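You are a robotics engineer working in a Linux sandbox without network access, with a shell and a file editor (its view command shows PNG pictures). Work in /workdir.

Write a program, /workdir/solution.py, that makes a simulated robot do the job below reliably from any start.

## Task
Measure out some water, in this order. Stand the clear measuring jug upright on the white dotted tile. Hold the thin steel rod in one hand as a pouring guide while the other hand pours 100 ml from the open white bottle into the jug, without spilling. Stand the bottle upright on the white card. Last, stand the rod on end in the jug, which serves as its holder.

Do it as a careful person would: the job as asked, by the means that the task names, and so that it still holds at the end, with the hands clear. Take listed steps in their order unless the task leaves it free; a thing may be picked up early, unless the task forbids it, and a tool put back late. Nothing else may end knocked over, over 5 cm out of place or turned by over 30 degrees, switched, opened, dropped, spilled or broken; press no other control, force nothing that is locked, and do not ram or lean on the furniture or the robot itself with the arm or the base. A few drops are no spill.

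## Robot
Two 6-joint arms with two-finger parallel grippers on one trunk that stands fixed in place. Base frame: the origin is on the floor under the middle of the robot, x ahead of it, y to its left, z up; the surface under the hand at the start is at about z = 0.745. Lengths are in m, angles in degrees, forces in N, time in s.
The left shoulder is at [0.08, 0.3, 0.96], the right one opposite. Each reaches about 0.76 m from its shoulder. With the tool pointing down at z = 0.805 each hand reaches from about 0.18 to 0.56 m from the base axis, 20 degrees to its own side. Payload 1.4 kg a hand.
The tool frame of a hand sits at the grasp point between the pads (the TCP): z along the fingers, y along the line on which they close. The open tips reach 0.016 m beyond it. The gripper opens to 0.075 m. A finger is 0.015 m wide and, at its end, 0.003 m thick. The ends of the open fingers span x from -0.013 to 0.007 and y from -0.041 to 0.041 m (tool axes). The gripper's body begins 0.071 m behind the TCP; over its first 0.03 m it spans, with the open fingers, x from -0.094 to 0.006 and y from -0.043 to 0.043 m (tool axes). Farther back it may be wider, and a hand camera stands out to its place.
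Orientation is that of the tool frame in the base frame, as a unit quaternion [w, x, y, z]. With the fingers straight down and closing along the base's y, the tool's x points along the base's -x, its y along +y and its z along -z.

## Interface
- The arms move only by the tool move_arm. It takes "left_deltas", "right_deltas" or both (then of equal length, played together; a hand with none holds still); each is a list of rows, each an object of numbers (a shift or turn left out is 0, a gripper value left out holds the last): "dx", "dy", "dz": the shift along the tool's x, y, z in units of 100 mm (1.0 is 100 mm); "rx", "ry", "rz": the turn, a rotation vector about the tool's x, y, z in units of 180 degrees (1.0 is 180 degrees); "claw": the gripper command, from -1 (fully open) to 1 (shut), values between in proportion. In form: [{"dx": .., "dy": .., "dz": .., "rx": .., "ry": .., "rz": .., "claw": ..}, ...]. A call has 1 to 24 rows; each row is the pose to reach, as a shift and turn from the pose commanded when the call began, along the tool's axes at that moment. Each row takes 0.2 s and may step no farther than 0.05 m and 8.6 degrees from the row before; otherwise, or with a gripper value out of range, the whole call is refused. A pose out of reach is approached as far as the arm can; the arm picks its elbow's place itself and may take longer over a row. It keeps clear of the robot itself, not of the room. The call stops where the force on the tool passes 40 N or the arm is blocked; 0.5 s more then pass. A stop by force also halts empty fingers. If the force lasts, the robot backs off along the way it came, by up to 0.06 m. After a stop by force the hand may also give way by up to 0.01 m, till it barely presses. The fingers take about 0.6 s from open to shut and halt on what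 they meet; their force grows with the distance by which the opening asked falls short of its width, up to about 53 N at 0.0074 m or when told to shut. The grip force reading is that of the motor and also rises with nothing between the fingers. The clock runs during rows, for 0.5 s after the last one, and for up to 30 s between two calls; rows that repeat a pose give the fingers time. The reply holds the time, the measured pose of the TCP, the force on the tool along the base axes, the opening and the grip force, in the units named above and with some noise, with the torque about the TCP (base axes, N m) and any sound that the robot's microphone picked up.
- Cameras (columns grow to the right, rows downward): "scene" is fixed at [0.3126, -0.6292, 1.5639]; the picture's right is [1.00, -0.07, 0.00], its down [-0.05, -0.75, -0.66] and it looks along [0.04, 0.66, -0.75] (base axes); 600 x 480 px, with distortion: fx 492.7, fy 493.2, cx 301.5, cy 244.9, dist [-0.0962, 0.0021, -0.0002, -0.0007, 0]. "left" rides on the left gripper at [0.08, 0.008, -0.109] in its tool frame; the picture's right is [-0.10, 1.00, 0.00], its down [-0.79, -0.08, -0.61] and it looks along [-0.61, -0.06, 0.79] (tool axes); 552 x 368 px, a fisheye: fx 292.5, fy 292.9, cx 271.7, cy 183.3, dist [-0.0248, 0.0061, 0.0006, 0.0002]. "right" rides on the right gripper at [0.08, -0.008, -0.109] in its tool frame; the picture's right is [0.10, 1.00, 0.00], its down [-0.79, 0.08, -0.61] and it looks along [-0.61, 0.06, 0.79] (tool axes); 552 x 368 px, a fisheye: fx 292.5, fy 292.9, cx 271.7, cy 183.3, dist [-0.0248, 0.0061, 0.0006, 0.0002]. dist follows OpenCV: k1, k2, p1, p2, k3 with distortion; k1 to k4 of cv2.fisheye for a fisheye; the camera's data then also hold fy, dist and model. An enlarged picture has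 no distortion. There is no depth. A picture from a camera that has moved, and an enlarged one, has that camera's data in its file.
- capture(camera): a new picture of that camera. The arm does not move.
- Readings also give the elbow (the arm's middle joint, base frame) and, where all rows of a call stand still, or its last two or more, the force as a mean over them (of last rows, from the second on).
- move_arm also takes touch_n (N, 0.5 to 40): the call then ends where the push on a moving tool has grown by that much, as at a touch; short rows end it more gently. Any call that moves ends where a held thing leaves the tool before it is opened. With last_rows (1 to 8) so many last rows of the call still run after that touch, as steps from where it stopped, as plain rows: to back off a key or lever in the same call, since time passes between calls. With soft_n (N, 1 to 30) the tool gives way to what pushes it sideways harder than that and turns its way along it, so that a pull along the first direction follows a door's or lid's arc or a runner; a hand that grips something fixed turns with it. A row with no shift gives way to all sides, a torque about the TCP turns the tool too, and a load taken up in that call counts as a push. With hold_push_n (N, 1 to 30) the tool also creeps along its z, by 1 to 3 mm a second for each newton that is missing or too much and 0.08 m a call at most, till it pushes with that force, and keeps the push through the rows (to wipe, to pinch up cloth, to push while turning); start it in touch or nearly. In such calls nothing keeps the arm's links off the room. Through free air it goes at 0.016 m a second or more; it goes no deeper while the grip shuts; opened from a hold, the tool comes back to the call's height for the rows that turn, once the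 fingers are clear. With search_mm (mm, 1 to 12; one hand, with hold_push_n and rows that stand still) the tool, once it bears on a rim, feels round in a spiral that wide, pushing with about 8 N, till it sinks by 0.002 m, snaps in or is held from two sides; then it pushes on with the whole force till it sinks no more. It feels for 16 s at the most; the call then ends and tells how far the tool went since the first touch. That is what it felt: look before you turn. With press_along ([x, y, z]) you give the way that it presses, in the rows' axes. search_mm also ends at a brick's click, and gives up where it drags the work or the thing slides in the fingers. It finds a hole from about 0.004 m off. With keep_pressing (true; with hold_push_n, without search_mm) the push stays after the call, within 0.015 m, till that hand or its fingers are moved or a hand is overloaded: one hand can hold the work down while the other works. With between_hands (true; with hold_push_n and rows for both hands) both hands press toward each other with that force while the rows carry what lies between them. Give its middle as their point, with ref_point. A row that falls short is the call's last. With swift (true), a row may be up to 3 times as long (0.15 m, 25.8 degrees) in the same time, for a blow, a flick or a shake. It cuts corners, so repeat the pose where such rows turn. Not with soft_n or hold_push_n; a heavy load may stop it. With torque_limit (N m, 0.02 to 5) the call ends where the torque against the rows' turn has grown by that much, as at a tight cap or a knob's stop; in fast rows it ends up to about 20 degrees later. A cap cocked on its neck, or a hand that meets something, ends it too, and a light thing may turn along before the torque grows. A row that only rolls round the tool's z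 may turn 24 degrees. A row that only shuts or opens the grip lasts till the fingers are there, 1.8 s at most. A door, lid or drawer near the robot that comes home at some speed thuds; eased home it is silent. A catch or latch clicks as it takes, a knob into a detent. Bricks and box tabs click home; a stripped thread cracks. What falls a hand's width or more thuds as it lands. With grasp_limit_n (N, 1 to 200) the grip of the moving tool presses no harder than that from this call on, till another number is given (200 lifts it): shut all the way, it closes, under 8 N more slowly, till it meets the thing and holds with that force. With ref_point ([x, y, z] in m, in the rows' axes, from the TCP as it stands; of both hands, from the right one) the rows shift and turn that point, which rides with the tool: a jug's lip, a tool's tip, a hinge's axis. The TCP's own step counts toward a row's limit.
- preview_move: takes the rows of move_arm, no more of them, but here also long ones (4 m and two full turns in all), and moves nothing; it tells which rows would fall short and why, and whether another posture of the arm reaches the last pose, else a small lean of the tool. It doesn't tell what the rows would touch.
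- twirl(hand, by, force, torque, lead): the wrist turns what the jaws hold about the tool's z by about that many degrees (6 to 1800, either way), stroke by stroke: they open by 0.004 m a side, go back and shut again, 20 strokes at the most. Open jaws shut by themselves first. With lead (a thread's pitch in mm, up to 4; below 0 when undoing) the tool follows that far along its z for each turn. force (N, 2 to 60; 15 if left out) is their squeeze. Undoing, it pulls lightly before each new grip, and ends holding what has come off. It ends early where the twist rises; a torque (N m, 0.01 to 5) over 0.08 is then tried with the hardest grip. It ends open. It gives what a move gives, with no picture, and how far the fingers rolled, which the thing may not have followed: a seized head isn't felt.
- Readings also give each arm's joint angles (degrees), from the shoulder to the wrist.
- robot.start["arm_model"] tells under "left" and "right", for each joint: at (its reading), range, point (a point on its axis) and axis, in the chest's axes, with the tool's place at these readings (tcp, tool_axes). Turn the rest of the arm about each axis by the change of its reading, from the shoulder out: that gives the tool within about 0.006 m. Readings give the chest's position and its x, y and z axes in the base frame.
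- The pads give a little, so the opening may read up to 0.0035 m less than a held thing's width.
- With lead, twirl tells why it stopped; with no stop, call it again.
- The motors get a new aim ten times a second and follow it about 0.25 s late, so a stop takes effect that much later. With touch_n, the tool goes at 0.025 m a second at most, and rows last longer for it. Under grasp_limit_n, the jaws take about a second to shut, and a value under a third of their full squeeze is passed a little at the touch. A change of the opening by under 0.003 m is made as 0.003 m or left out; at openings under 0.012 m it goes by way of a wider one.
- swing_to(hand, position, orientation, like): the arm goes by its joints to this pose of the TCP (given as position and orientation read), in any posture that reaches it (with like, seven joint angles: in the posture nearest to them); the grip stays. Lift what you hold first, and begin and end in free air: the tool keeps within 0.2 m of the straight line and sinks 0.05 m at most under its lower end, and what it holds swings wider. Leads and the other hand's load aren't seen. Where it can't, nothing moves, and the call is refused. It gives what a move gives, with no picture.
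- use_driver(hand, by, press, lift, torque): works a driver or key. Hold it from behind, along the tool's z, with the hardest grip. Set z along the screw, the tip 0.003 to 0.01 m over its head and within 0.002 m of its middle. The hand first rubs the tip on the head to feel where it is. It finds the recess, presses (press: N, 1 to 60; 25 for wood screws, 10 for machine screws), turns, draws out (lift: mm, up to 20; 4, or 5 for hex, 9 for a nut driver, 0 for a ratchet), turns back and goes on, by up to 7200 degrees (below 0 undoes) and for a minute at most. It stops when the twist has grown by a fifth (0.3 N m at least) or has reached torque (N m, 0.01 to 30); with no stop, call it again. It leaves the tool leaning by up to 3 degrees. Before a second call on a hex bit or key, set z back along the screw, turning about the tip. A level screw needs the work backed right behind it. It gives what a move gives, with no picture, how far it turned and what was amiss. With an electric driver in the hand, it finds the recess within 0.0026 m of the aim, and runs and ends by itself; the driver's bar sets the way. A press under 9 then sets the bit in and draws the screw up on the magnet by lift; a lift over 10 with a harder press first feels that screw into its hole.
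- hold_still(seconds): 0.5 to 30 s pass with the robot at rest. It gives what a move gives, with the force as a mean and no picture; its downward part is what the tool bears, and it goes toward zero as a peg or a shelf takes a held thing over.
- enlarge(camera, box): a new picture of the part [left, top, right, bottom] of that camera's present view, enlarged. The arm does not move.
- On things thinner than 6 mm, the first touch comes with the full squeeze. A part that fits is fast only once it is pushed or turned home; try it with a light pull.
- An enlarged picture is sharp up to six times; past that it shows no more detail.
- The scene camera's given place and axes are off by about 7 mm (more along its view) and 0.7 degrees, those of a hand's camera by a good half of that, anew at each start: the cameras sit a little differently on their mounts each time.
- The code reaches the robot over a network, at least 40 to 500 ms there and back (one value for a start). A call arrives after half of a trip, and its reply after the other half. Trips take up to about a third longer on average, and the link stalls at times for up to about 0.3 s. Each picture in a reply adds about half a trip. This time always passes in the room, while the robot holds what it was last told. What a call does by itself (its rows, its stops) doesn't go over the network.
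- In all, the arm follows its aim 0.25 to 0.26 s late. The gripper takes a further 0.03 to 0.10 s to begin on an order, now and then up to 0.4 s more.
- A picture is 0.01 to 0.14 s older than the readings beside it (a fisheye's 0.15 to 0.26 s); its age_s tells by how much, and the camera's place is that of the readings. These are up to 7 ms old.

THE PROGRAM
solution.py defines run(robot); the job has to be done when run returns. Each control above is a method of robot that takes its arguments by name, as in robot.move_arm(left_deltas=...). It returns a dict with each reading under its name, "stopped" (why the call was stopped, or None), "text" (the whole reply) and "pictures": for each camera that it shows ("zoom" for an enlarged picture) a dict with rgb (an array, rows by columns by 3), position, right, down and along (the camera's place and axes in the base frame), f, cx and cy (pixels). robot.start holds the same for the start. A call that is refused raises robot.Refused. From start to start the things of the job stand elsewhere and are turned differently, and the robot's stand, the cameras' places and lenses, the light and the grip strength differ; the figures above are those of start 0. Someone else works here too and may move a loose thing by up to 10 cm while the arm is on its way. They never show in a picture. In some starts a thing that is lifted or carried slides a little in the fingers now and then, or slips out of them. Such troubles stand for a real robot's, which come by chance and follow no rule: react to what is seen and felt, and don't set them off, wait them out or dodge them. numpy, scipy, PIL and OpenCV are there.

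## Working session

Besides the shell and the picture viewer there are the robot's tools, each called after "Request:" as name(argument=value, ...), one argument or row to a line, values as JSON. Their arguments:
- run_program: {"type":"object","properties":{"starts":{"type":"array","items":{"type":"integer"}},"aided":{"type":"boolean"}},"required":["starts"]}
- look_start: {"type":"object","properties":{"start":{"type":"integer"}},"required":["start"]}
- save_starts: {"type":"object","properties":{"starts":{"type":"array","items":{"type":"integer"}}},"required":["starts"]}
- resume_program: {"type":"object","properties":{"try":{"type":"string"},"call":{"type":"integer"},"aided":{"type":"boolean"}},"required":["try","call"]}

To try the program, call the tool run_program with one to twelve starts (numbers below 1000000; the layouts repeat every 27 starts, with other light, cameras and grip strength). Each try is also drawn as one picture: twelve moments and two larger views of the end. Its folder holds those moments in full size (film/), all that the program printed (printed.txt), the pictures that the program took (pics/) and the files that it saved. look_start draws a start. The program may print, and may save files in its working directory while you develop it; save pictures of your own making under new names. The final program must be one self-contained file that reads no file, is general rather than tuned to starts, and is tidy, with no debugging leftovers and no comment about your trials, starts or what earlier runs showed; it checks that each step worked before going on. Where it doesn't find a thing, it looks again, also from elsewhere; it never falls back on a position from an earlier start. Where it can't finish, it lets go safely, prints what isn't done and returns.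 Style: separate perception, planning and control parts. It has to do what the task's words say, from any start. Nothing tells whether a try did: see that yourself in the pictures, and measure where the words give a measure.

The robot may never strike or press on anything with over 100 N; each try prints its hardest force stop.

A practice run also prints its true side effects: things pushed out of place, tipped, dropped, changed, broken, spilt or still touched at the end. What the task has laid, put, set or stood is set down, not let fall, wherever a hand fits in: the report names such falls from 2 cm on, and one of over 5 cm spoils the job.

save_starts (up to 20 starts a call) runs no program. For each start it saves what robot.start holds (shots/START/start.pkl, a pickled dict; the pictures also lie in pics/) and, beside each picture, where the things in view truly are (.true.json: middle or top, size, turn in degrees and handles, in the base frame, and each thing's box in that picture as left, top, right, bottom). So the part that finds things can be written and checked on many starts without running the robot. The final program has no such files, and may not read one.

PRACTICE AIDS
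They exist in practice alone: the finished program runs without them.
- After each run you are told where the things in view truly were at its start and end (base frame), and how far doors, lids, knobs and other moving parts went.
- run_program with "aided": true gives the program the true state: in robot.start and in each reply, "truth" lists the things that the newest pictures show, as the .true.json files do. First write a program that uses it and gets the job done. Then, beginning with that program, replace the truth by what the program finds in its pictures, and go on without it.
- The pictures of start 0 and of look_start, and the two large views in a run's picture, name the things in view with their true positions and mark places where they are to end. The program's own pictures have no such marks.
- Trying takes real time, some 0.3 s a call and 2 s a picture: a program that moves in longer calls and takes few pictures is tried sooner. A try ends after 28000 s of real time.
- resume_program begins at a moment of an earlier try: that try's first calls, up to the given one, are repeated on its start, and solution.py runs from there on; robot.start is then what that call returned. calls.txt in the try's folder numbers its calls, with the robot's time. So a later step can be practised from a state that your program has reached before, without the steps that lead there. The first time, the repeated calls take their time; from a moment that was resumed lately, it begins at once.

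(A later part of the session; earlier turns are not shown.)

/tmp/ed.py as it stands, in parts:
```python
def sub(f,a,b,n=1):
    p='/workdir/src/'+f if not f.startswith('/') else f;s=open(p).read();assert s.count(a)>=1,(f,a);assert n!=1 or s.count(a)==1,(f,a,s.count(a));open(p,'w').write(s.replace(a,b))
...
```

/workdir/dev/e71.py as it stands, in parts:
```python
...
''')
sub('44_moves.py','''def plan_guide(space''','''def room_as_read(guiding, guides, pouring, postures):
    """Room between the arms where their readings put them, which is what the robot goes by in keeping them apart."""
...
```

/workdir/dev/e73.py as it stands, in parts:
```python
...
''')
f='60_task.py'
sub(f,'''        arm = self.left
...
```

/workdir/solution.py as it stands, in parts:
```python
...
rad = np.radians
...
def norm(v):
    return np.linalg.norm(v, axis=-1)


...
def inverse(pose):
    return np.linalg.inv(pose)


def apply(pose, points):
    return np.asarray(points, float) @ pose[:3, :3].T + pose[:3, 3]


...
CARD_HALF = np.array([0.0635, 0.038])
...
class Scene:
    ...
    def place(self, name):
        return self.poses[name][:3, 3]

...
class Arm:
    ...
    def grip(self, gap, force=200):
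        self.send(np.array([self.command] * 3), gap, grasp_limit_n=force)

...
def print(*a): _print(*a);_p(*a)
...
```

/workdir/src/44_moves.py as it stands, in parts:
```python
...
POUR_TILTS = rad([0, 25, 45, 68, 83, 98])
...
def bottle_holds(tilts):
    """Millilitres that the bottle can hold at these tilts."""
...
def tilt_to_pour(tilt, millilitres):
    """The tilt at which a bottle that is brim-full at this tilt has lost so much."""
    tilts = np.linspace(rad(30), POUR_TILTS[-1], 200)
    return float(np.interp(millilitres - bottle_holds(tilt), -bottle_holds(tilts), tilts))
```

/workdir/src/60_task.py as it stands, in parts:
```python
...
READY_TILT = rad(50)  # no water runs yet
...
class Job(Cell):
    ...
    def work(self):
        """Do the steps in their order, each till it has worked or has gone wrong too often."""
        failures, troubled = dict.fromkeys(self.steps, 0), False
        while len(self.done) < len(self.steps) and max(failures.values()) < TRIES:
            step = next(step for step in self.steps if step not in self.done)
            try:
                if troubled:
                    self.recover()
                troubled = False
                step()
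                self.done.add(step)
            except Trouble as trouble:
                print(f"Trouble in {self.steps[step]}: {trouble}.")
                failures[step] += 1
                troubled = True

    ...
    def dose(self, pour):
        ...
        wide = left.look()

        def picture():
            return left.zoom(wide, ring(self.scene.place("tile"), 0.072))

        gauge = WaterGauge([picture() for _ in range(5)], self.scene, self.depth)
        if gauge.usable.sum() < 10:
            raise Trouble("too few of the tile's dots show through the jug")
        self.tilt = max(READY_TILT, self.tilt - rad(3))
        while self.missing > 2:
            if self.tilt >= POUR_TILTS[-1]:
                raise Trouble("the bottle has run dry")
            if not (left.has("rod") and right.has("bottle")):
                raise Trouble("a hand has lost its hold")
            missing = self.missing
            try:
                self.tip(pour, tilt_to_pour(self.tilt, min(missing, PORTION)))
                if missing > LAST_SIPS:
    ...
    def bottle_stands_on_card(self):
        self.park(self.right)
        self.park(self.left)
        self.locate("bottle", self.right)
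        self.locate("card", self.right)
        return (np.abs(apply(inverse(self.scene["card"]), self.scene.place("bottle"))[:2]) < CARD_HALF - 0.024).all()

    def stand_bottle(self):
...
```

```bash
cd /workdir/dev; export OMP_NUM_THREADS=1; python - <<'E'
from ed import *
sub('44_moves.py','''    """The tilt at which a bottle that is brim-full at this tilt has lost so much."""
    tilts = np.linspace(rad(30), POUR_TILTS[-1], 200)
    return float(np.interp(millilitres - bottle_holds(tilt), -bottle_holds(tilts), tilts))
''','''    """The tilt at which a bottle that is brim-full at this tilt has lost so much.

    Past the tilt of the greatest loss per degree, that loss is kept: the bottle may have swung back in the grip.
    """
    tilts = np.linspace(rad(30), POUR_TILTS[-1], 200)
    lost = np.r_[0, np.cumsum(np.maximum.accumulate(-np.diff(bottle_holds(tilts))))]
    return float(np.interp(np.interp(tilt, tilts, lost) + millilitres, lost, tilts))
''')
sub('60_task.py','''        self.tilt = max(READY_TILT, self.tilt - rad(3))
''','''        self.tilt = max(READY_TILT, self.tilt - rad(7))  # after a break, the bottle may sit differently in the hand
''')
sub('60_task.py','''        return (np.abs(apply(inverse(self.scene["card"]), self.scene.place("bottle"))[:2]) < CARD_HALF - 0.024).all()
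''','''        return norm(apply(inverse(self.scene["card"]), self.scene.place("bottle"))[:2] / CARD_HALF) < 0.4
''')
E
python - <<'E'
from lib import *
t=rad(50);o=[]
while t<POUR_TILTS[-1]: t=tilt_to_pour(t,20);o.append(round(np.degrees(t),1))
print(np.array(o))
E
cd ..; cat src/[0-6]*.py > solution.py; python dev/unused.py 2>/dev/null | head; awk 'length>120{print FILENAME": "FNR}' solution.py; head -30 solution.py; grep -n -i "start \|trial\|run 0\|debug\|truth\|pickle\|open(" solution.py | head -20
```

```text
[61.8 66.9 70.2 72.7 74.6 76.1 77.3 78.5 79.6 80.7 81.8 82.8 83.9 84.9 86.  87.  88.1 89.1 90.1 91.2 92.2 93.3 94.3 95.4 96.4 97.5 98. ]
unused ['_', '__getitem__', 'run']
lines 2530 longest 120 over 120: 0
"""Measure 100 ml of water into a jug, with a steel rod as a pouring guide.

Parts: geometry, arm model, perception, planning, control, and the job itself.
Lengths are in metres and angles in radians; poses are 4 x 4 matrices in the base frame.
"""
import math
from dataclasses import dataclass, field

import cv2
import numpy as np
from scipy import ndimage
from scipy.optimize import least_squares
from scipy.spatial.transform import Rotation

rad = np.radians
RANDOM = np.random.default_rng(0)


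class Trouble(Exception):
    """A step did not work out."""


# ======================================================================================
# Geometry
# ======================================================================================

UP = np.array([0.0, 0.0, 1.0])
X, Y, Z = 0, 1, 2


512:            trials = np.array([turned + [i, j] for turned in (pattern, pattern[:, ::-1] * [-1, 1])
514:            counts = (norm(trials[:, :, None] - whole[fits]) < 0.1).any(2).sum(1)
517:                found = cv2.perspectiveTransform(trials[best][None], np.linalg.inv(mapping))[0]
668:        trials = RANDOM.multivariate_normal(middle, spread, count)
669:        scores = outline_score(shape, poses(trials), views, blur_size) - caution * (trials ** 2).sum(1)
670:        best = trials[np.argsort(-scores)[:count // 8]]
1301:        """Poses of the tool that lead from start to goal, turning about the vertical only, or None."""
1326:        """Joint postures that lead from start to goal, or None."""
1327:        start = np.clip(start, JOINT_LOW + self.model.zeros + 1e-6, JOINT_HIGH + self.model.zeros - 1e-6)
1338:        stops = start + (goal - start) * share + spread * RANDOM.normal(size=(800, 6))
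1378:        start = postures[index]
1799:        # Half steps at both ends make for a soft start and stop, and a last row of rest for sharp pictures.
2404:        start = tilt_of(arm.aim @ arm.in_hand)
```

```bash
cd /workdir/dev; python - <<'E'
from ed import *
sub('00_head.py','''    """A step did not work out."""
''','''    """A step did not work out."""


SETBACKS = (Trouble, ValueError)  # a fit raises the latter where the pictures give it nothing to go by
''')
sub('60_task.py','except Trouble as trouble:','except SETBACKS as trouble:',2)
E
cd ..; cat src/[0-6]*.py > solution.py; cp -r src dev/src_032; md5sum solution.py; grep -n "SETBACKS" solution.py; python -c "import solution"; rm -rf __pycache__
```

```text
df42c2d3533a81dffc8a0ba31b68ca01  solution.py
23:SETBACKS = (Trouble, ValueError)  # a fit raises the latter where the pictures give it nothing to go by
2226:            except SETBACKS as trouble:
2239:            except SETBACKS as trouble:
```

Request:
run_program(
  starts=[223,224,225,226,227,228,229,230],
)

```text
start 223: the program ran to its end; ended at 975 s after 543 calls; force stops 0; side effects: none; picture: runs/032_start223/film.png
truly, at the start (base frame, m): measuring jug middle [0.587, 0.063, 0.817], turned 154.0 degrees; calibration tile middle [0.382, -0.091, 0.753], turned -145.0 degrees; extension bar middle [0.332, 0.235, 0.754], turned -43.0 degrees; water bottle middle [0.393, -0.286, 0.839], turned -82.0 degrees; index card middle [0.549, -0.257, 0.746], turned 87.0 degrees; bottle cap middle [0.58, 0.27, 0.753], turned 0.0 degrees
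truly, at the end (base frame, m): measuring jug middle [0.349, -0.029, 0.833], turned 140.0 degrees; calibration tile middle [0.358, -0.043, 0.753], turned -144.0 degrees; extension bar middle [0.326, -0.045, 0.839], turned -172.0 degrees; water bottle middle [0.553, -0.26, 0.841], turned -36.0 degrees; index card middle [0.553, -0.257, 0.746], turned 87.0 degrees; bottle cap middle [0.58, 0.27, 0.753], turned 0.0 degrees
truly, parts that move: right wall cupboard door turns from 0 (shut) to 108 (open) degrees: 0 at the start, 0 to 0 on the way, 0 at the end
Trouble in standing the jug on the tile: the tile has been moved.
The jug holds about 98 ml.

start 224: the program ran to its end; ended at 1746 s after 846 calls; force stops 0; side effects: none; picture: runs/032_start224/film.png
truly, at the start (base frame, m): measuring jug middle [0.68, 0.06, 0.817], turned 169.0 degrees; calibration tile middle [0.472, -0.094, 0.753], turned -154.0 degrees; extension bar middle [0.469, 0.243, 0.754], turned 145.0 degrees; water bottle middle [0.511, -0.276, 0.839], turned -1.0 degrees; index card middle [0.755, -0.203, 0.746], turned 10.0 degrees; bottle cap middle [0.73, 0.27, 0.753], turned 0.0 degrees
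truly, at the end (base frame, m): measuring jug middle [0.536, -0.058, 0.83], turned -174.0 degrees; calibration tile middle [0.472, -0.094, 0.753], turned -153.0 degrees; extension bar middle [0.469, 0.243, 0.754], turned 145.0 degrees; water bottle middle [0.511, -0.276, 0.839], turned -1.0 degrees; index card middle [0.755, -0.203, 0.746], turned 10.0 degrees
truly, parts that move: left wall cupboard door turns from 0 (shut) to 108 (open) degrees: 0 at the start, 0 to 0 on the way, 0 at the end; right wall cupboard door turns from 0 (shut) to 108 (open) degrees: 0 at the start, 0 to 0 on the way, 0 at the end
Trouble in standing the jug on the tile: the jug has left the hand.
Trouble in standing the jug on the tile: the jug is not to be seen.
Trouble in standing the jug on the tile: the jug is not to be seen.
Trouble in standing the jug on the tile: the jug is not to be seen.
Trouble in standing the jug on the tile: the jug is not where it seemed to be.
Trouble in standing the jug on the tile: the jug is not to be seen.
Trouble in standing the jug on the tile: the jug is not to be seen.
Trouble in standing the jug on the tile: the jug is not to be seen.
Not done: standing the jug on the tile.
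Not done: pouring the water along the rod.
Not done: standing the bottle on the card.
Not done: standing the rod in the jug.
The jug holds about 0 ml.

start 225: the program ran to its end; ended at 1262 s after 589 calls; force stops 0; side effects: none; picture: runs/032_start225/film.png
truly, at the start (base frame, m): measuring jug middle [0.648, -0.09, 0.817], turned -78.0 degrees; calibration tile middle [0.36, -0.026, 0.753], turned 110.0 degrees; extension bar middle [0.478, 0.246, 0.754], turned -95.0 degrees; water bottle middle [0.362, -0.214, 0.839], turned 63.0 degrees; index card middle [0.514, -0.217, 0.746], turned 96.0 degrees; bottle cap middle [0.63, 0.27, 0.753], turned 0.0 degrees
truly, at the end (base frame, m): measuring jug middle [0.345, -0.027, 0.833], turned 174.0 degrees; calibration tile middle [0.36, -0.026, 0.753], turned 110.0 degrees; extension bar middle [0.328, -0.034, 0.84], turned -176.0 degrees; water bottle middle [0.516, -0.219, 0.841], turned 95.0 degrees; index card middle [0.515, -0.216, 0.746], turned 96.0 degrees; bottle cap middle [0.63, 0.27, 0.753], turned 0.0 degrees
truly, parts that move: left wall cupboard door turns from 0 (shut) to 108 (open) degrees: 0 at the start, 0 to 0 on the way, 0 at the end; right wall cupboard door turns from 0 (shut) to 108 (open) degrees: 0 at the start, 0 to 0 on the way, 0 at the end
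Trouble in standing the jug on the tile: the jug has left the hand.
The jug holds about 99 ml.

start 226: the program ran to its end; ended at 922 s after 485 calls; force stops 0; side effects: none; picture: runs/032_start226/film.png
truly, at the start (base frame, m): measuring jug middle [0.64, 0.188, 0.817], turned 10.0 degrees; calibration tile middle [0.393, 0.014, 0.753], turned 84.0 degrees; extension bar middle [0.407, 0.192, 0.754], turned -24.0 degrees; water bottle middle [0.37, -0.176, 0.839], turned 40.0 degrees; index card middle [0.595, -0.074, 0.746], turned -6.0 degrees; bottle cap middle [0.63, 0.37, 0.753], turned 0.0 degrees
truly, at the end (base frame, m): measuring jug middle [0.41, 0.015, 0.833], turned 11.0 degrees; calibration tile middle [0.393, 0.014, 0.753], turned 84.0 degrees; extension bar middle [0.362, 0.006, 0.839], turned -168.0 degrees; water bottle middle [0.596, -0.079, 0.841], turned 59.0 degrees; index card middle [0.597, -0.073, 0.746], turned -6.0 degrees; bottle cap middle [0.63, 0.37, 0.753], turned 0.0 degrees
truly, parts that move: right wall cupboard door turns from 0 (shut) to 108 (open) degrees: 0 at the start, 0 to 0 on the way, 0 at the end
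The jug holds about 99 ml.

start 227: the program ran to its end; ended at 1167 s after 688 calls; force stops 0; side effects: none; picture: runs/032_start227/film.png
truly, at the start (base frame, m): measuring jug middle [0.667, 0.204, 0.817], turned -177.0 degrees; calibration tile middle [0.421, -0.087, 0.753], turned 154.0 degrees; extension bar middle [0.385, 0.166, 0.754], turned -114.0 degrees; water bottle middle [0.377, -0.24, 0.839], turned -69.0 degrees; index card middle [0.609, -0.232, 0.746], turned -99.0 degrees; bottle cap middle [0.68, 0.32, 0.753], turned 0.0 degrees
truly, at the end (base frame, m): measuring jug middle [0.409, -0.082, 0.833], turned 161.0 degrees; calibration tile middle [0.421, -0.087, 0.753], turned 154.0 degrees; extension bar middle [0.389, -0.091, 0.84], turned -172.0 degrees; water bottle middle [0.614, -0.233, 0.841], turned -35.0 degrees; index card middle [0.613, -0.231, 0.746], turned -99.0 degrees
Trouble in standing the jug on the tile: the jug does not stand in the middle of the tile.
Trouble in standing the bottle on the card: move_arm: stopped in row 23 (left hand): the held thing left the tool; the commanded pose is now the measured one.
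Trouble in standing the rod in the jug: move_arm: stopped in row 10 (left hand): the held thing left the tool; the commanded pose is now the measured one.
The jug holds about 100 ml.

start 228: the program ran to its end; ended at 1125 s after 533 calls; force stops 0; side effects: none; picture: runs/032_start228/film.png
truly, at the start (base frame, m): measuring jug middle [0.563, 0.079, 0.817], turned 95.0 degrees; calibration tile middle [0.378, -0.001, 0.753], turned -94.0 degrees; extension bar middle [0.333, 0.185, 0.754], turned -180.0 degrees; water bottle middle [0.286, -0.25, 0.839], turned 37.0 degrees; index card middle [0.483, -0.192, 0.746], turned -49.0 degrees; bottle cap middle [0.58, 0.27, 0.753], turned 0.0 degrees
truly, at the end (base frame, m): measuring jug middle [0.381, 0.014, 0.833], turned 78.0 degrees; calibration tile middle [0.378, -0.001, 0.753], turned -94.0 degrees; extension bar middle [0.345, 0.006, 0.84], turned 166.0 degrees; water bottle middle [0.484, -0.191, 0.841], turned 32.0 degrees; index card middle [0.483, -0.192, 0.746], turned -49.0 degrees; bottle cap middle [0.58, 0.27, 0.753], turned 0.0 degrees
truly, parts that move: right wall cupboard door turns from 0 (shut) to 108 (open) degrees: 0 at the start, 0 to 0 on the way, 0 at the end
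The jug holds about 101 ml.

start 229: the program ran to its end; ended at 1162 s after 595 calls; force stops 0; side effects: none; picture: runs/032_start229/film.png
truly, at the start (base frame, m): measuring jug middle [0.461, 0.157, 0.817], turned 95.0 degrees; calibration tile middle [0.392, -0.082, 0.753], turned -73.0 degrees; extension bar middle [0.34, 0.279, 0.754], turned -179.0 degrees; water bottle middle [0.377, -0.206, 0.839], turned 75.0 degrees; index card middle [0.578, -0.263, 0.746], turned 66.0 degrees; bottle cap middle [0.58, 0.27, 0.753], turned 0.0 degrees
truly, at the end (base frame, m): measuring jug middle [0.385, -0.072, 0.833], turned 128.0 degrees; calibration tile middle [0.392, -0.082, 0.753], turned -73.0 degrees; extension bar middle [0.359, -0.095, 0.84], turned -87.0 degrees; water bottle middle [0.579, -0.27, 0.841], turned 103.0 degrees; index card middle [0.576, -0.261, 0.746], turned 66.0 degrees; bottle cap middle [0.58, 0.27, 0.753], turned 0.0 degrees
truly, parts that move: right wall cupboard door turns from 0 (shut) to 108 (open) degrees: 0 at the start, 0 to 0 on the way, 0 at the end
Trouble in pouring the water along the rod: move_arm: stopped in row 5 (left hand): the held thing left the tool; the commanded pose is now the measured one.
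Trouble in standing the rod in the jug: the rod has slid in the fingers.
Trouble in standing the rod in the jug: the rod has slid in the fingers.
The jug holds about 100 ml.

start 230: the program ran to its end; ended at 894 s after 499 calls; force stops 0; side effects: none; picture: runs/032_start230/film.png
truly, at the start (base frame, m): measuring jug middle [0.553, 0.04, 0.817], turned 96.0 degrees; calibration tile middle [0.328, 0.109, 0.753], turned 75.0 degrees; extension bar middle [0.34, 0.29, 0.754], turned -139.0 degrees; water bottle middle [0.387, -0.08, 0.839], turned 33.0 degrees; index card middle [0.577, -0.166, 0.746], turned -58.0 degrees; bottle cap middle [0.58, 0.37, 0.753], turned 0.0 degrees
truly, at the end (base frame, m): measuring jug middle [0.33, 0.123, 0.833], turned 93.0 degrees; calibration tile middle [0.328, 0.109, 0.753], turned 75.0 degrees; extension bar middle [0.301, 0.097, 0.84], turned -163.0 degrees; water bottle middle [0.578, -0.17, 0.841], turned 63.0 degrees; index card middle [0.577, -0.166, 0.746], turned -59.0 degrees; bottle cap middle [0.58, 0.37, 0.753], turned 0.0 degrees
truly, parts that move: right wall cupboard door turns from 0 (shut) to 108 (open) degrees: 0 at the start, 0 to 0 on the way, 0 at the end
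The jug holds about 99 ml.
```

View /workdir/runs/032_start224/film.png

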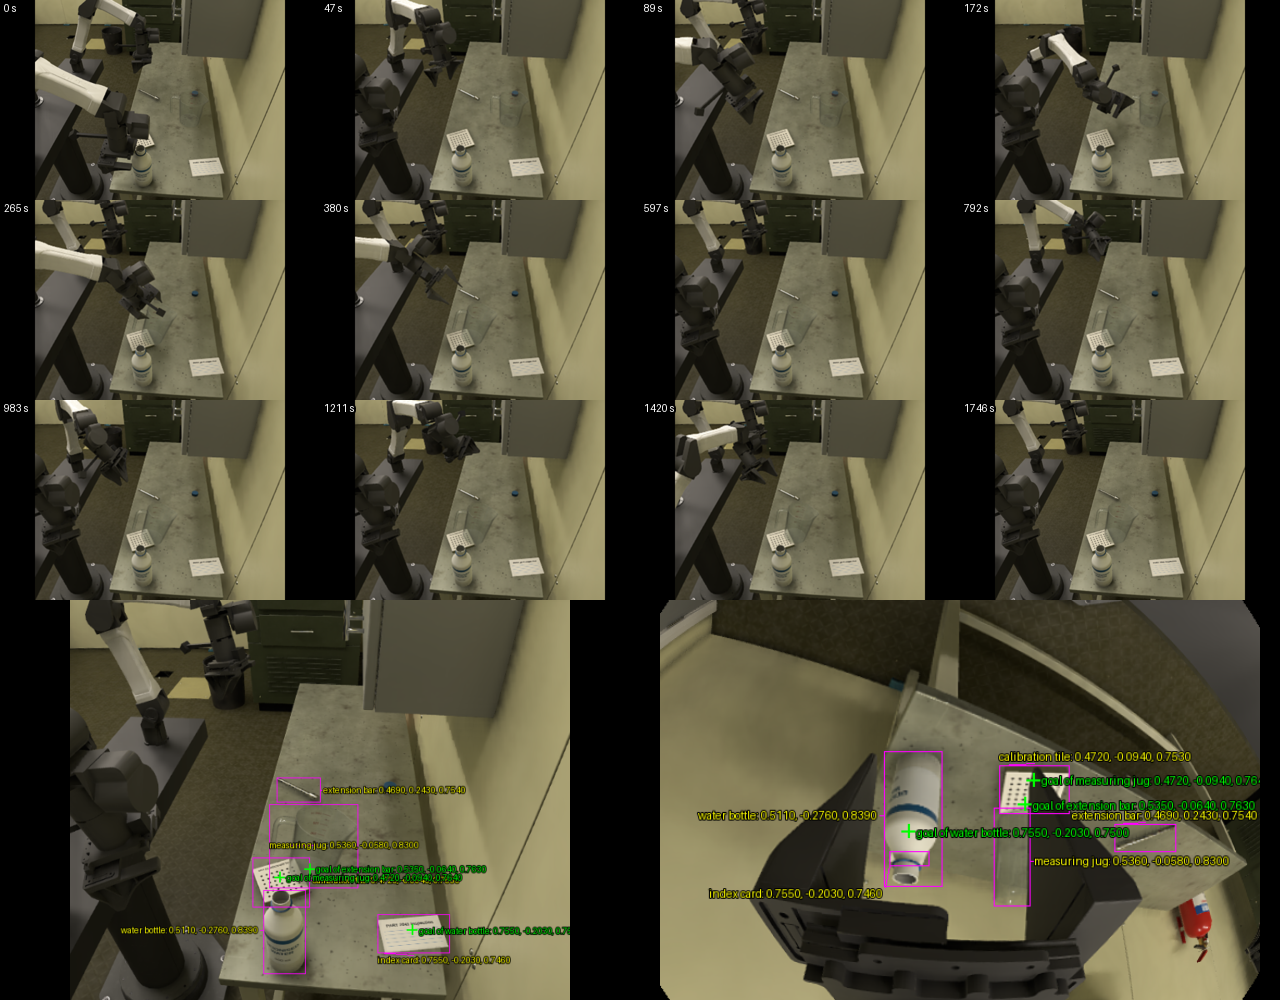

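```bash
cd /workdir; ls runs/032_start224/pics | wc -l; ls runs/032_start224/pics | sed -n '100,150p' | tr '\n' ' '; sed -n '100,150p' runs/032_start224/calls.txt | awk '{printf "%s:%s:%s ",$1,$2,substr($4,1,4)}'
```

```text
704
103_right.png 104_zoom.json 104_zoom.png 107_right.json 107_right.png 108_zoom.json 108_zoom.png 110_right.json 110_right.png 111_zoom.json 111_zoom.png 114_right.json 114_right.png 115_zoom.json 115_zoom.png 119_left.json 119_left.png 120_zoom.json 120_zoom.png 122_left.json 122_left.png 123_zoom.json 123_zoom.png 125_left.json 125_left.png 126_zoom.json 126_zoom.png 133_left.json 133_left.png 153_right.json 153_right.png 154_zoom.json 154_zoom.png 157_right.json 157_right.png 158_zoom.json 158_zoom.png 163_right.json 163_right.png 164_zoom.json 164_zoom.png 167_left.json 167_left.png 175_right.json 175_right.png 176_zoom.json 176_zoom.png 179_right.json 179_right.png 180_zoom.json 180_zoom.png 100:166.6:move 101:166.7:capt 102:166.9:enla 103:169.3:move 104:169.4:capt 105:169.6:enla 106:172.3:move 107:173.8:move 108:180.2:move 109:181.4:move 110:181.6:capt 111:183.4:move 112:184.7:move 113:185.9:move 114:187.8:move 115:189.1:move 116:190.3:move 117:191.6:move 118:192.8:move 119:194.3:move 120:196.3:move 121:198.0:move 122:199.8:move 123:201.7:move 124:203.6:move 125:204.8:move 126:206.7:move 127:209.0:move 128:209.1:capt 129:209.3:enla 130:213.1:move 131:213.2:capt 132:213.4:enla 133:219.6:move 134:225.1:move 135:226.3:move 136:226.4:capt 137:226.7:enla 138:232.5:move 139:235.2:move 140:235.3:capt 141:236.7:move 142:238.1:move 143:240.0:move 144:243.8:move 145:245.1:move 146:248.5:move 147:248.6:capt 148:248.8:enla 149:251.7:move 150:251.8:capt 
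```

```bash
cd /workdir/dev; ls ../runs/032_start225/pics | grep png | sed -n '52,72p' | tr '\n' ' '; cat > m1.py <<'E'
import cv2,sys,glob,numpy as np
from common import tile
ims=[]
for a in sys.argv[1:]:
    r,n=a.split(':')
    for k in n.split(','):
        f=glob.glob(f'/workdir/runs/{r}*/pics/{int(k):03d}_*.png')[0];im=cv2.imread(f);im=cv2.resize(im,(int(im.shape[1]*368/im.shape[0]),368));c=np.zeros((368,552,3),np.uint8);c[:,:min(552,im.shape[1])]=im[:,:552];cv2.putText(c,r[-3:]+' '+f.split('/')[-1],(4,14),0,.5,(0,255,255));ims.append(c)
while len(ims)%3: ims.append(ims[0]*0)
cv2.imwrite('a.png',np.vstack([np.hstack(ims[i:i+3]) for i in range(0,len(ims),3)]))
E
python m1.py 032_start224:133,153,157,163,167,175
```

```text
106_right.png 107_zoom.png 111_right.png 112_zoom.png 114_right.png 115_zoom.png 118_right.png 119_zoom.png 124_right.png 148_left.png 149_zoom.png 152_left.png 153_zoom.png 158_left.png 159_zoom.png 163_right.png 171_right.png 172_zoom.png 174_right.png 175_zoom.png 179_right.png 
```

View /workdir/dev/a.png

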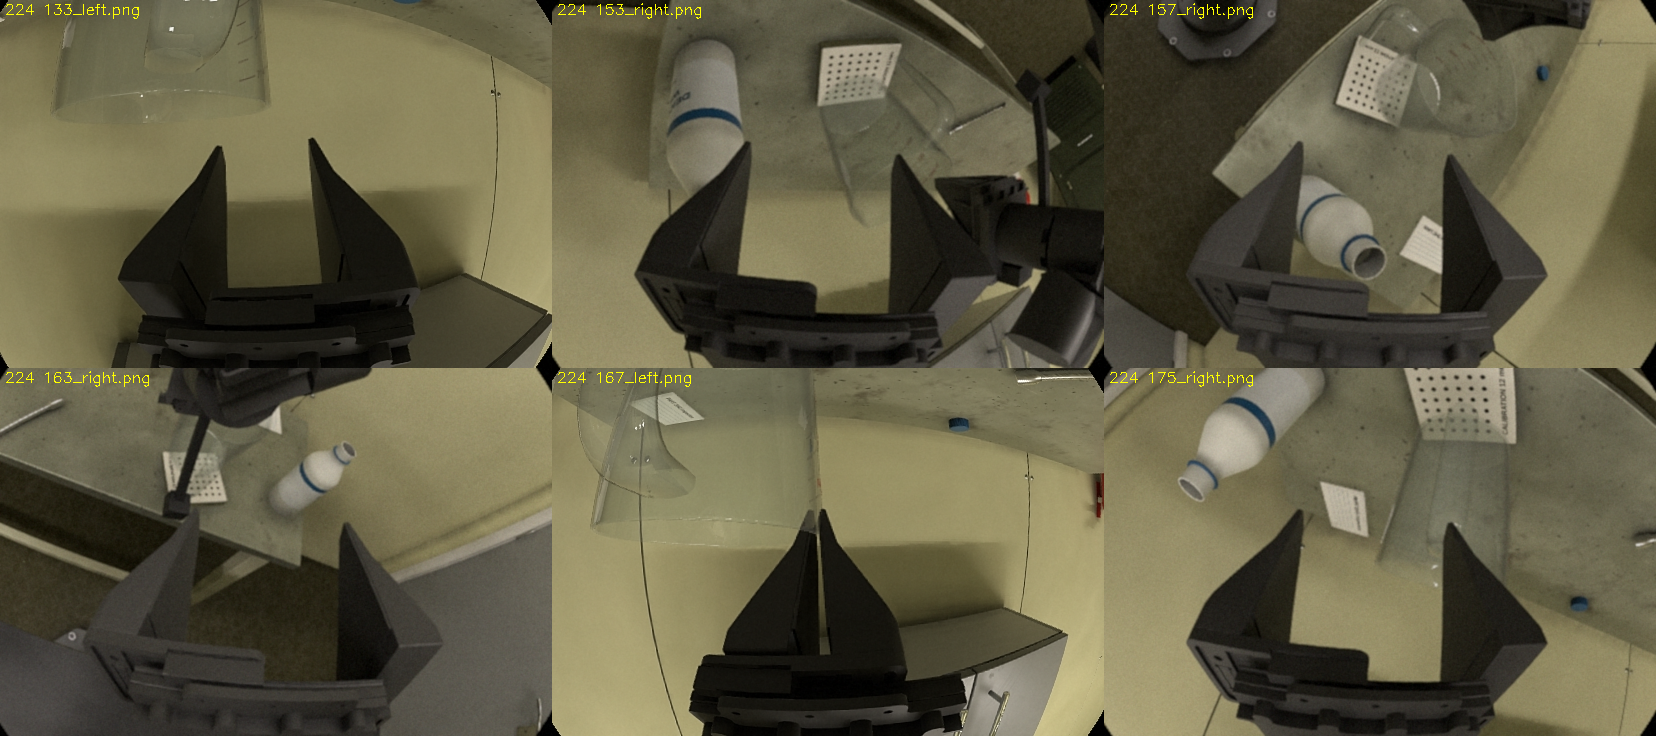

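```bash
cd /workdir; ls; wc -l src/*.py; ls runs | tail -20; cat src/60_task.py
```

```text
dev
exp
mk.sh
pics
runs
shots
solution.py
src
start0
    25 src/00_head.py
   117 src/10_geometry.py
   140 src/20_model.py
    94 src/25_things.py
    99 src/30_views.py
   108 src/32_tile.py
    95 src/34_outlines.py
   241 src/36_finding.py
   205 src/38_water.py
   261 src/40_planning.py
   298 src/44_moves.py
   178 src/50_control.py
   329 src/54_cell.py
   342 src/60_task.py
  2532 total
030_start210
030_start211
030_start212
030_start213
031_start214
031_start215
031_start217
031_start218
031_start219
031_start220
031_start221
031_start222
032_start223
032_start224
032_start225
032_start226
032_start227
032_start228
032_start229
032_start230
# ======================================================================================
# The job
# ======================================================================================

WANTED = 100.0  # millilitres
PORTION = 20.0  # more than this at a time would splash
LAST_SIPS = 40.0  # for the last millilitres the bottle is tipped only for a moment at a time
READY_TILT = rad(50)  # no water runs yet
TRIES = 8


class Job(Cell):
    def __init__(self, robot):
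        super().__init__(robot)
        self.depth = 0.0  # of the water in the jug
        self.tilt = READY_TILT  # the bottle can be tipped this far before more water runs
        self.bearings = []  # of the pours that have been begun
        self.steps = {self.get_bearings: "finding the things",
                      self.stand_jug: "standing the jug on the tile",
                      self.pour_water: "pouring the water along the rod",
                      self.stand_bottle: "standing the bottle on the card",
                      self.stand_rod: "standing the rod in the jug"}
        self.done = set()

    def work(self):
        """Do the steps in their order, each till it has worked or has gone wrong too often."""
        failures, troubled = dict.fromkeys(self.steps, 0), False
        while len(self.done) < len(self.steps) and max(failures.values()) < TRIES:
            step = next(step for step in self.steps if step not in self.done)
            try:
                if troubled:
                    self.recover()
                troubled = False
                step()
                self.done.add(step)
            except SETBACKS as trouble:
                print(f"Trouble in {self.steps[step]}: {trouble}.")
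                failures[step] += 1
                troubled = True

    def finish(self):
        """Put down whatever is still in hand, and tell what is not done."""
        for arm in self.arms[::-1] * 2:
            try:
                self.recover()
                if arm.held:
                    self.put_back(arm)
                self.park(arm)
            except SETBACKS as trouble:
                print(f"Trouble in clearing the {arm.name} hand: {trouble}.")
        for step, words in self.steps.items():
            if step not in self.done:
                print(f"Not done: {words}.")
        print(f"The jug holds about {jug_volume(self.depth):.0f} ml.")

    # ---------------------------------------------------------------- the jug

    def plan_jug(self):
        """The arm that is to move the jug, and its grasp."""
        jug, tile = self.scene["jug"], self.scene.place("tile")
        plans = [(plan_jug_grasp(self.space(arm, ["jug"], alone=True), jug, tile), arm) for arm in self.arms]
        plans = [(plan[0] + 0.3 * (arm is self.left), arm, plan[1]) for plan, arm in plans if plan]
        if not plans:
            raise Trouble("neither hand can take the jug to the tile")
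        return max(plans, key=lambda plan: plan[0])[1:]

    def take_jug(self):
        self.locate("jug", self.nearest(self.scene.place("jug")))
        arm, grasp = self.plan_jug()
        self.park(self.other(arm))
        self.take(arm, "jug", self.scene["jug"] @ grasp)
        self.lift(arm)
        return arm

    def jug_off_tile(self):
        return norm(self.scene.place("jug") - self.scene.place("tile"))

    def stand_jug(self):
        for arm in self.arms:
            if arm.held and not (arm.held == "jug" and self.plan_carry(arm, self.scene.place("tile"))):
                self.put_back(arm)
                self.park(arm)
        arm = next((arm for arm in self.arms if arm.held), None) or self.take_jug()
        helper, place = self.other(arm), self.scene.place("tile")
        pose = self.carry(arm, place)
        self.locate_tile(helper)
        if norm(self.scene.place("tile") - place) > 0.008:
            raise Trouble("the tile has been moved")
        self.check_hold(arm)
        self.set_down(arm, pose)
        self.locate("jug", arm)
        self.park(arm)
        if self.jug_off_tile() > 0.012:
            raise Trouble("the jug does not stand in the middle of the tile")

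    def check_jug(self, arm):
        """Make sure that the jug still stands on the tile."""
        self.locate("jug", arm)
        if self.jug_off_tile() > 0.018:
            self.done.discard(self.stand_jug)
            raise Trouble("the jug no longer stands on the tile")

    # ---------------------------------------------------------------- the pouring

    def take_rod(self):
        """Pick the rod up so that it points along the fingers."""
        arm, helper = self.left, self.right
        if helper.held:
            self.put_back(helper)
            self.park(helper)
        for _ in range(3):
            self.locate("rod", arm)
            tools = plan_rod_raising(self.space(arm, ["rod"]), self.scene["rod"])
            if tools is not None:
                break
            self.shift_rod()
        else:
            raise Trouble("there is no room to raise the rod")
        self.take(arm, "rod", tools[0])
        arm.grip(0, LIGHT_GRIP)
        self.link.wait(1)
        arm.in_hand = ROD_IN_LINE
        arm.glide(*tools[1:], step=0.012, swing=rad(4))
        arm.settle(0.002, 2)
        arm.grip(0)
        self.lift(arm)
        self.park(arm)
        if self.check_hold(arm) < 0.8 * GOOD_MATCH["rod"] or tilt_of(inverse(ROD_IN_LINE) @ arm.in_hand) > rad(20):
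            self.put_back(arm)
            raise Trouble("the rod did not swing into line")

    def shift_rod(self):
        arm = self.left
        plan = plan_rod_shift(self.space(arm, ["rod"]), self.scene)
        if plan is None:
            raise Trouble("the rod cannot be picked up")
        pinch, tool, way = plan
        self.take(arm, "rod", pinch)
        self.lift(arm)
        arm.haul(*way)
        self.set_down(arm, raised(tool, 0.002) @ arm.in_hand)

    def holds_rod_in_line(self):
        if self.left.held and tilt_of(self.left.in_hand) < rad(120):
            self.put_back(self.left)
        return bool(self.left.held)

    def plan_pours(self, bottle_in_hand):
        guiding, pouring = (self.space(arm, ["bottle"], alone=True) for arm in self.arms)
        dots = apply(self.scene.dots(), TILE_DOTS)
        dots = dots[norm(dots - self.scene.place("jug")) < 0.04]
        return guided_pours(guiding, pouring, self.scene["jug"], bottle_in_hand, self.left.in_hand, dots)

    def grasp_for_pouring(self, tools):
        """The first of these grasps that leaves a choice of pours however the bottle sags, or the next best."""
        best, most = None, 0
        for tool in tools:
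            in_hand = inverse(tool) @ self.scene["bottle"]
            ways = sum(min(len(self.plan_pours(turn(Y, sag) @ in_hand)), 5) for sag in rad([-2.5, 2.5]))
            if ways > most:
                best, most = tool, ways
            if most == 10:
                break
        return best

    def take_bottle(self, to_pour):
        arm = self.right
        self.locate("card", arm)
        self.locate("bottle", arm)
        tools = bottle_grasps(self.space(arm, ["bottle"]), self.scene["bottle"], self.scene.place("card"))
        tool = self.grasp_for_pouring(tools) if to_pour else next(iter(tools), None)
        if tool is None:
            raise Trouble("there is no grasp of the bottle that would do")
        self.take(arm, "bottle", tool)
        self.lift(arm)
        self.check_hold(arm)

    def choose_pour(self):
        """A pour not yet tried if there is one, the guiding hand's pose, and the way by which the bottle gets there."""
        left, right = self.left, self.right
        plans = sorted(self.plan_pours(right.in_hand), key=lambda plan: self.bearings.count(plan[0].bearing))
        for pour, turned, guide in plans:
            waiting = self.space(left).as_obstacle(left.model.solve(backed(guide, ROD_ENTRY)))
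            space = self.space(right, alone=True).with_obstacles(waiting)
            way = space.level_way(right.aim, pour.bottle(0.0) @ inverse(turned))
            if way:
                right.in_hand = turned
                self.bearings.append(pour.bearing)
                return pour, guide, way
        self.put_back(right)
        raise Trouble("there is no way to pour")

    def line_up(self):
        """Bring the rod into the jug's mouth and the bottle beside the jug. Returns the pour."""
        left, right, jug = self.left, self.right, self.scene["jug"]
        pour, guide, way = self.choose_pour()
        ready = left.model.solve(backed(guide, ROD_ENTRY))
        self.go(left, ready)
        if not still_there("jug", [left.look()], self.scene):
            self.check_jug(left)
            if apart("jug", self.scene["jug"], jug) > 0.006:
                raise Trouble("the jug has been moved")
            self.go(left, ready)
        right.haul(*way)
        self.check_hold(right)
        left.glide(guide)
        left.settle()
        left.relax()
        return pour

    @property
    def missing(self):
        return WANTED - jug_volume(self.depth)

    def tip(self, pour, tilt):
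        arm = self.right
        start = tilt_of(arm.aim @ arm.in_hand)
        tilts = np.linspace(start, tilt, 2 + int(abs(tilt - start) / rad(3)))[1:]
        arm.glide(*pour.bottle(tilts) @ inverse(arm.in_hand), swing=rad(3))

    def read_level(self, gauge, picture):
        """Wait till the water in the jug is calm, and note its depth."""
        readings = []
        for count in range(11):
            self.link.wait(2)
            reading = gauge.measure(picture())
            if reading is not None:
                readings.append(reading)
                depth = gauge.level(readings, count < 8)
                if depth is not None:
                    self.depth = depth
                    return
        raise Trouble("the water's level is not to be seen")

    def dose(self, pour):
        """Tip the bottle further by portions, which get smaller as the jug fills."""
        left, right = self.left, self.right
        self.tip(pour, READY_TILT)
        right.settle()
        self.check_hold(right)
        wide = left.look()

        def picture():
            return left.zoom(wide, ring(self.scene.place("tile"), 0.072))

        gauge = WaterGauge([picture() for _ in range(5)], self.scene, self.depth)
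        if gauge.usable.sum() < 10:
            raise Trouble("too few of the tile's dots show through the jug")
        self.tilt = max(READY_TILT, self.tilt - rad(7))  # after a break, the bottle may sit differently in the hand
        while self.missing > 2:
            if self.tilt >= POUR_TILTS[-1]:
                raise Trouble("the bottle has run dry")
            if not (left.has("rod") and right.has("bottle")):
                raise Trouble("a hand has lost its hold")
            missing = self.missing
            try:
                self.tip(pour, tilt_to_pour(self.tilt, min(missing, PORTION)))
                if missing > LAST_SIPS:
                    self.link.wait(2.5)
            finally:
                self.tip(pour, self.tilt - rad(3))
                self.read_level(gauge, picture)
            gone = PORTION if missing > LAST_SIPS else np.clip(missing - self.missing, 3, PORTION)
            self.tilt = tilt_to_pour(self.tilt, gone)

    def pour_water(self):
        if not self.holds_rod_in_line():
            self.take_rod()
        if not self.right.held:
            self.take_bottle(True)
        pour = self.line_up()
        try:
            self.dose(pour)
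        finally:
            self.tip(pour, 0.0)
            self.left.glide(backed(self.left.aim, ROD_ENTRY))

    # ---------------------------------------------------------------- the clearing up

    def bottle_stands_on_card(self):
        self.park(self.right)
        self.park(self.left)
        self.locate("bottle", self.right)
        self.locate("card", self.right)
        return norm(apply(inverse(self.scene["card"]), self.scene.place("bottle"))[:2] / CARD_HALF) < 0.4

    def stand_bottle(self):
        arm = self.right
        if arm.held and not self.plan_carry(arm, self.scene.place("card")):
            self.put_back(arm)
        if not arm.held:
            if self.bottle_stands_on_card():
                return
            self.take_bottle(False)
        pose = self.carry(arm, self.scene.place("card"))
        self.check_hold(arm)
        self.set_down(arm, pose)
        if not self.bottle_stands_on_card():
            raise Trouble("the bottle does not stand on the card")

    def rod_stands_in_jug(self):
        views = []
        for arm in self.arms:
            views += self.observe(arm, "jug")
            self.park(arm)
        if not views:
            raise Trouble("there is no view into the jug")
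        jug = refit("jug", views, self.scene["jug"], 0.005)[0]
        rod, match = find_rod_in_jug(views, jug)
        if match > ROD_IN_JUG_MATCH:
            self.scene.poses.update(jug=jug, rod=rod)
        return match > ROD_IN_JUG_MATCH

    def stand_rod(self):
        arm, helper = self.left, self.right
        if not self.holds_rod_in_line():
            if apart("rod", self.scene["rod"], self.scene["jug"]) < 0.12 and self.rod_stands_in_jug():
                return
            self.take_rod()
        self.park(arm)
        self.check_jug(helper)
        self.park(helper)
        plan = plan_rod_rest(self.space(arm), self.scene["jug"], arm.in_hand)
        if plan is None:
            raise Trouble("there is no way to stand the rod in the jug")
        above, inside = np.array(plan) @ arm.in_hand
        self.go(arm, arm.model.solve(plan[0]))
        self.check_hold(arm)
        if apart("rod", plan[0] @ arm.in_hand, above) > 0.012:
            raise Trouble("the rod has slid in the fingers")
        arm.glide(above @ inverse(arm.in_hand))
        arm.settle()
        arm.glide(raised(inside, CARRY) @ inverse(arm.in_hand), step=0.012)
        self.set_down(arm, inside, ROD_RELEASE)
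        if not self.rod_stands_in_jug():
            raise Trouble("the rod is not to be seen in the jug")


def run(robot):
    job = Job(robot)
    job.work()
    job.finish()
```

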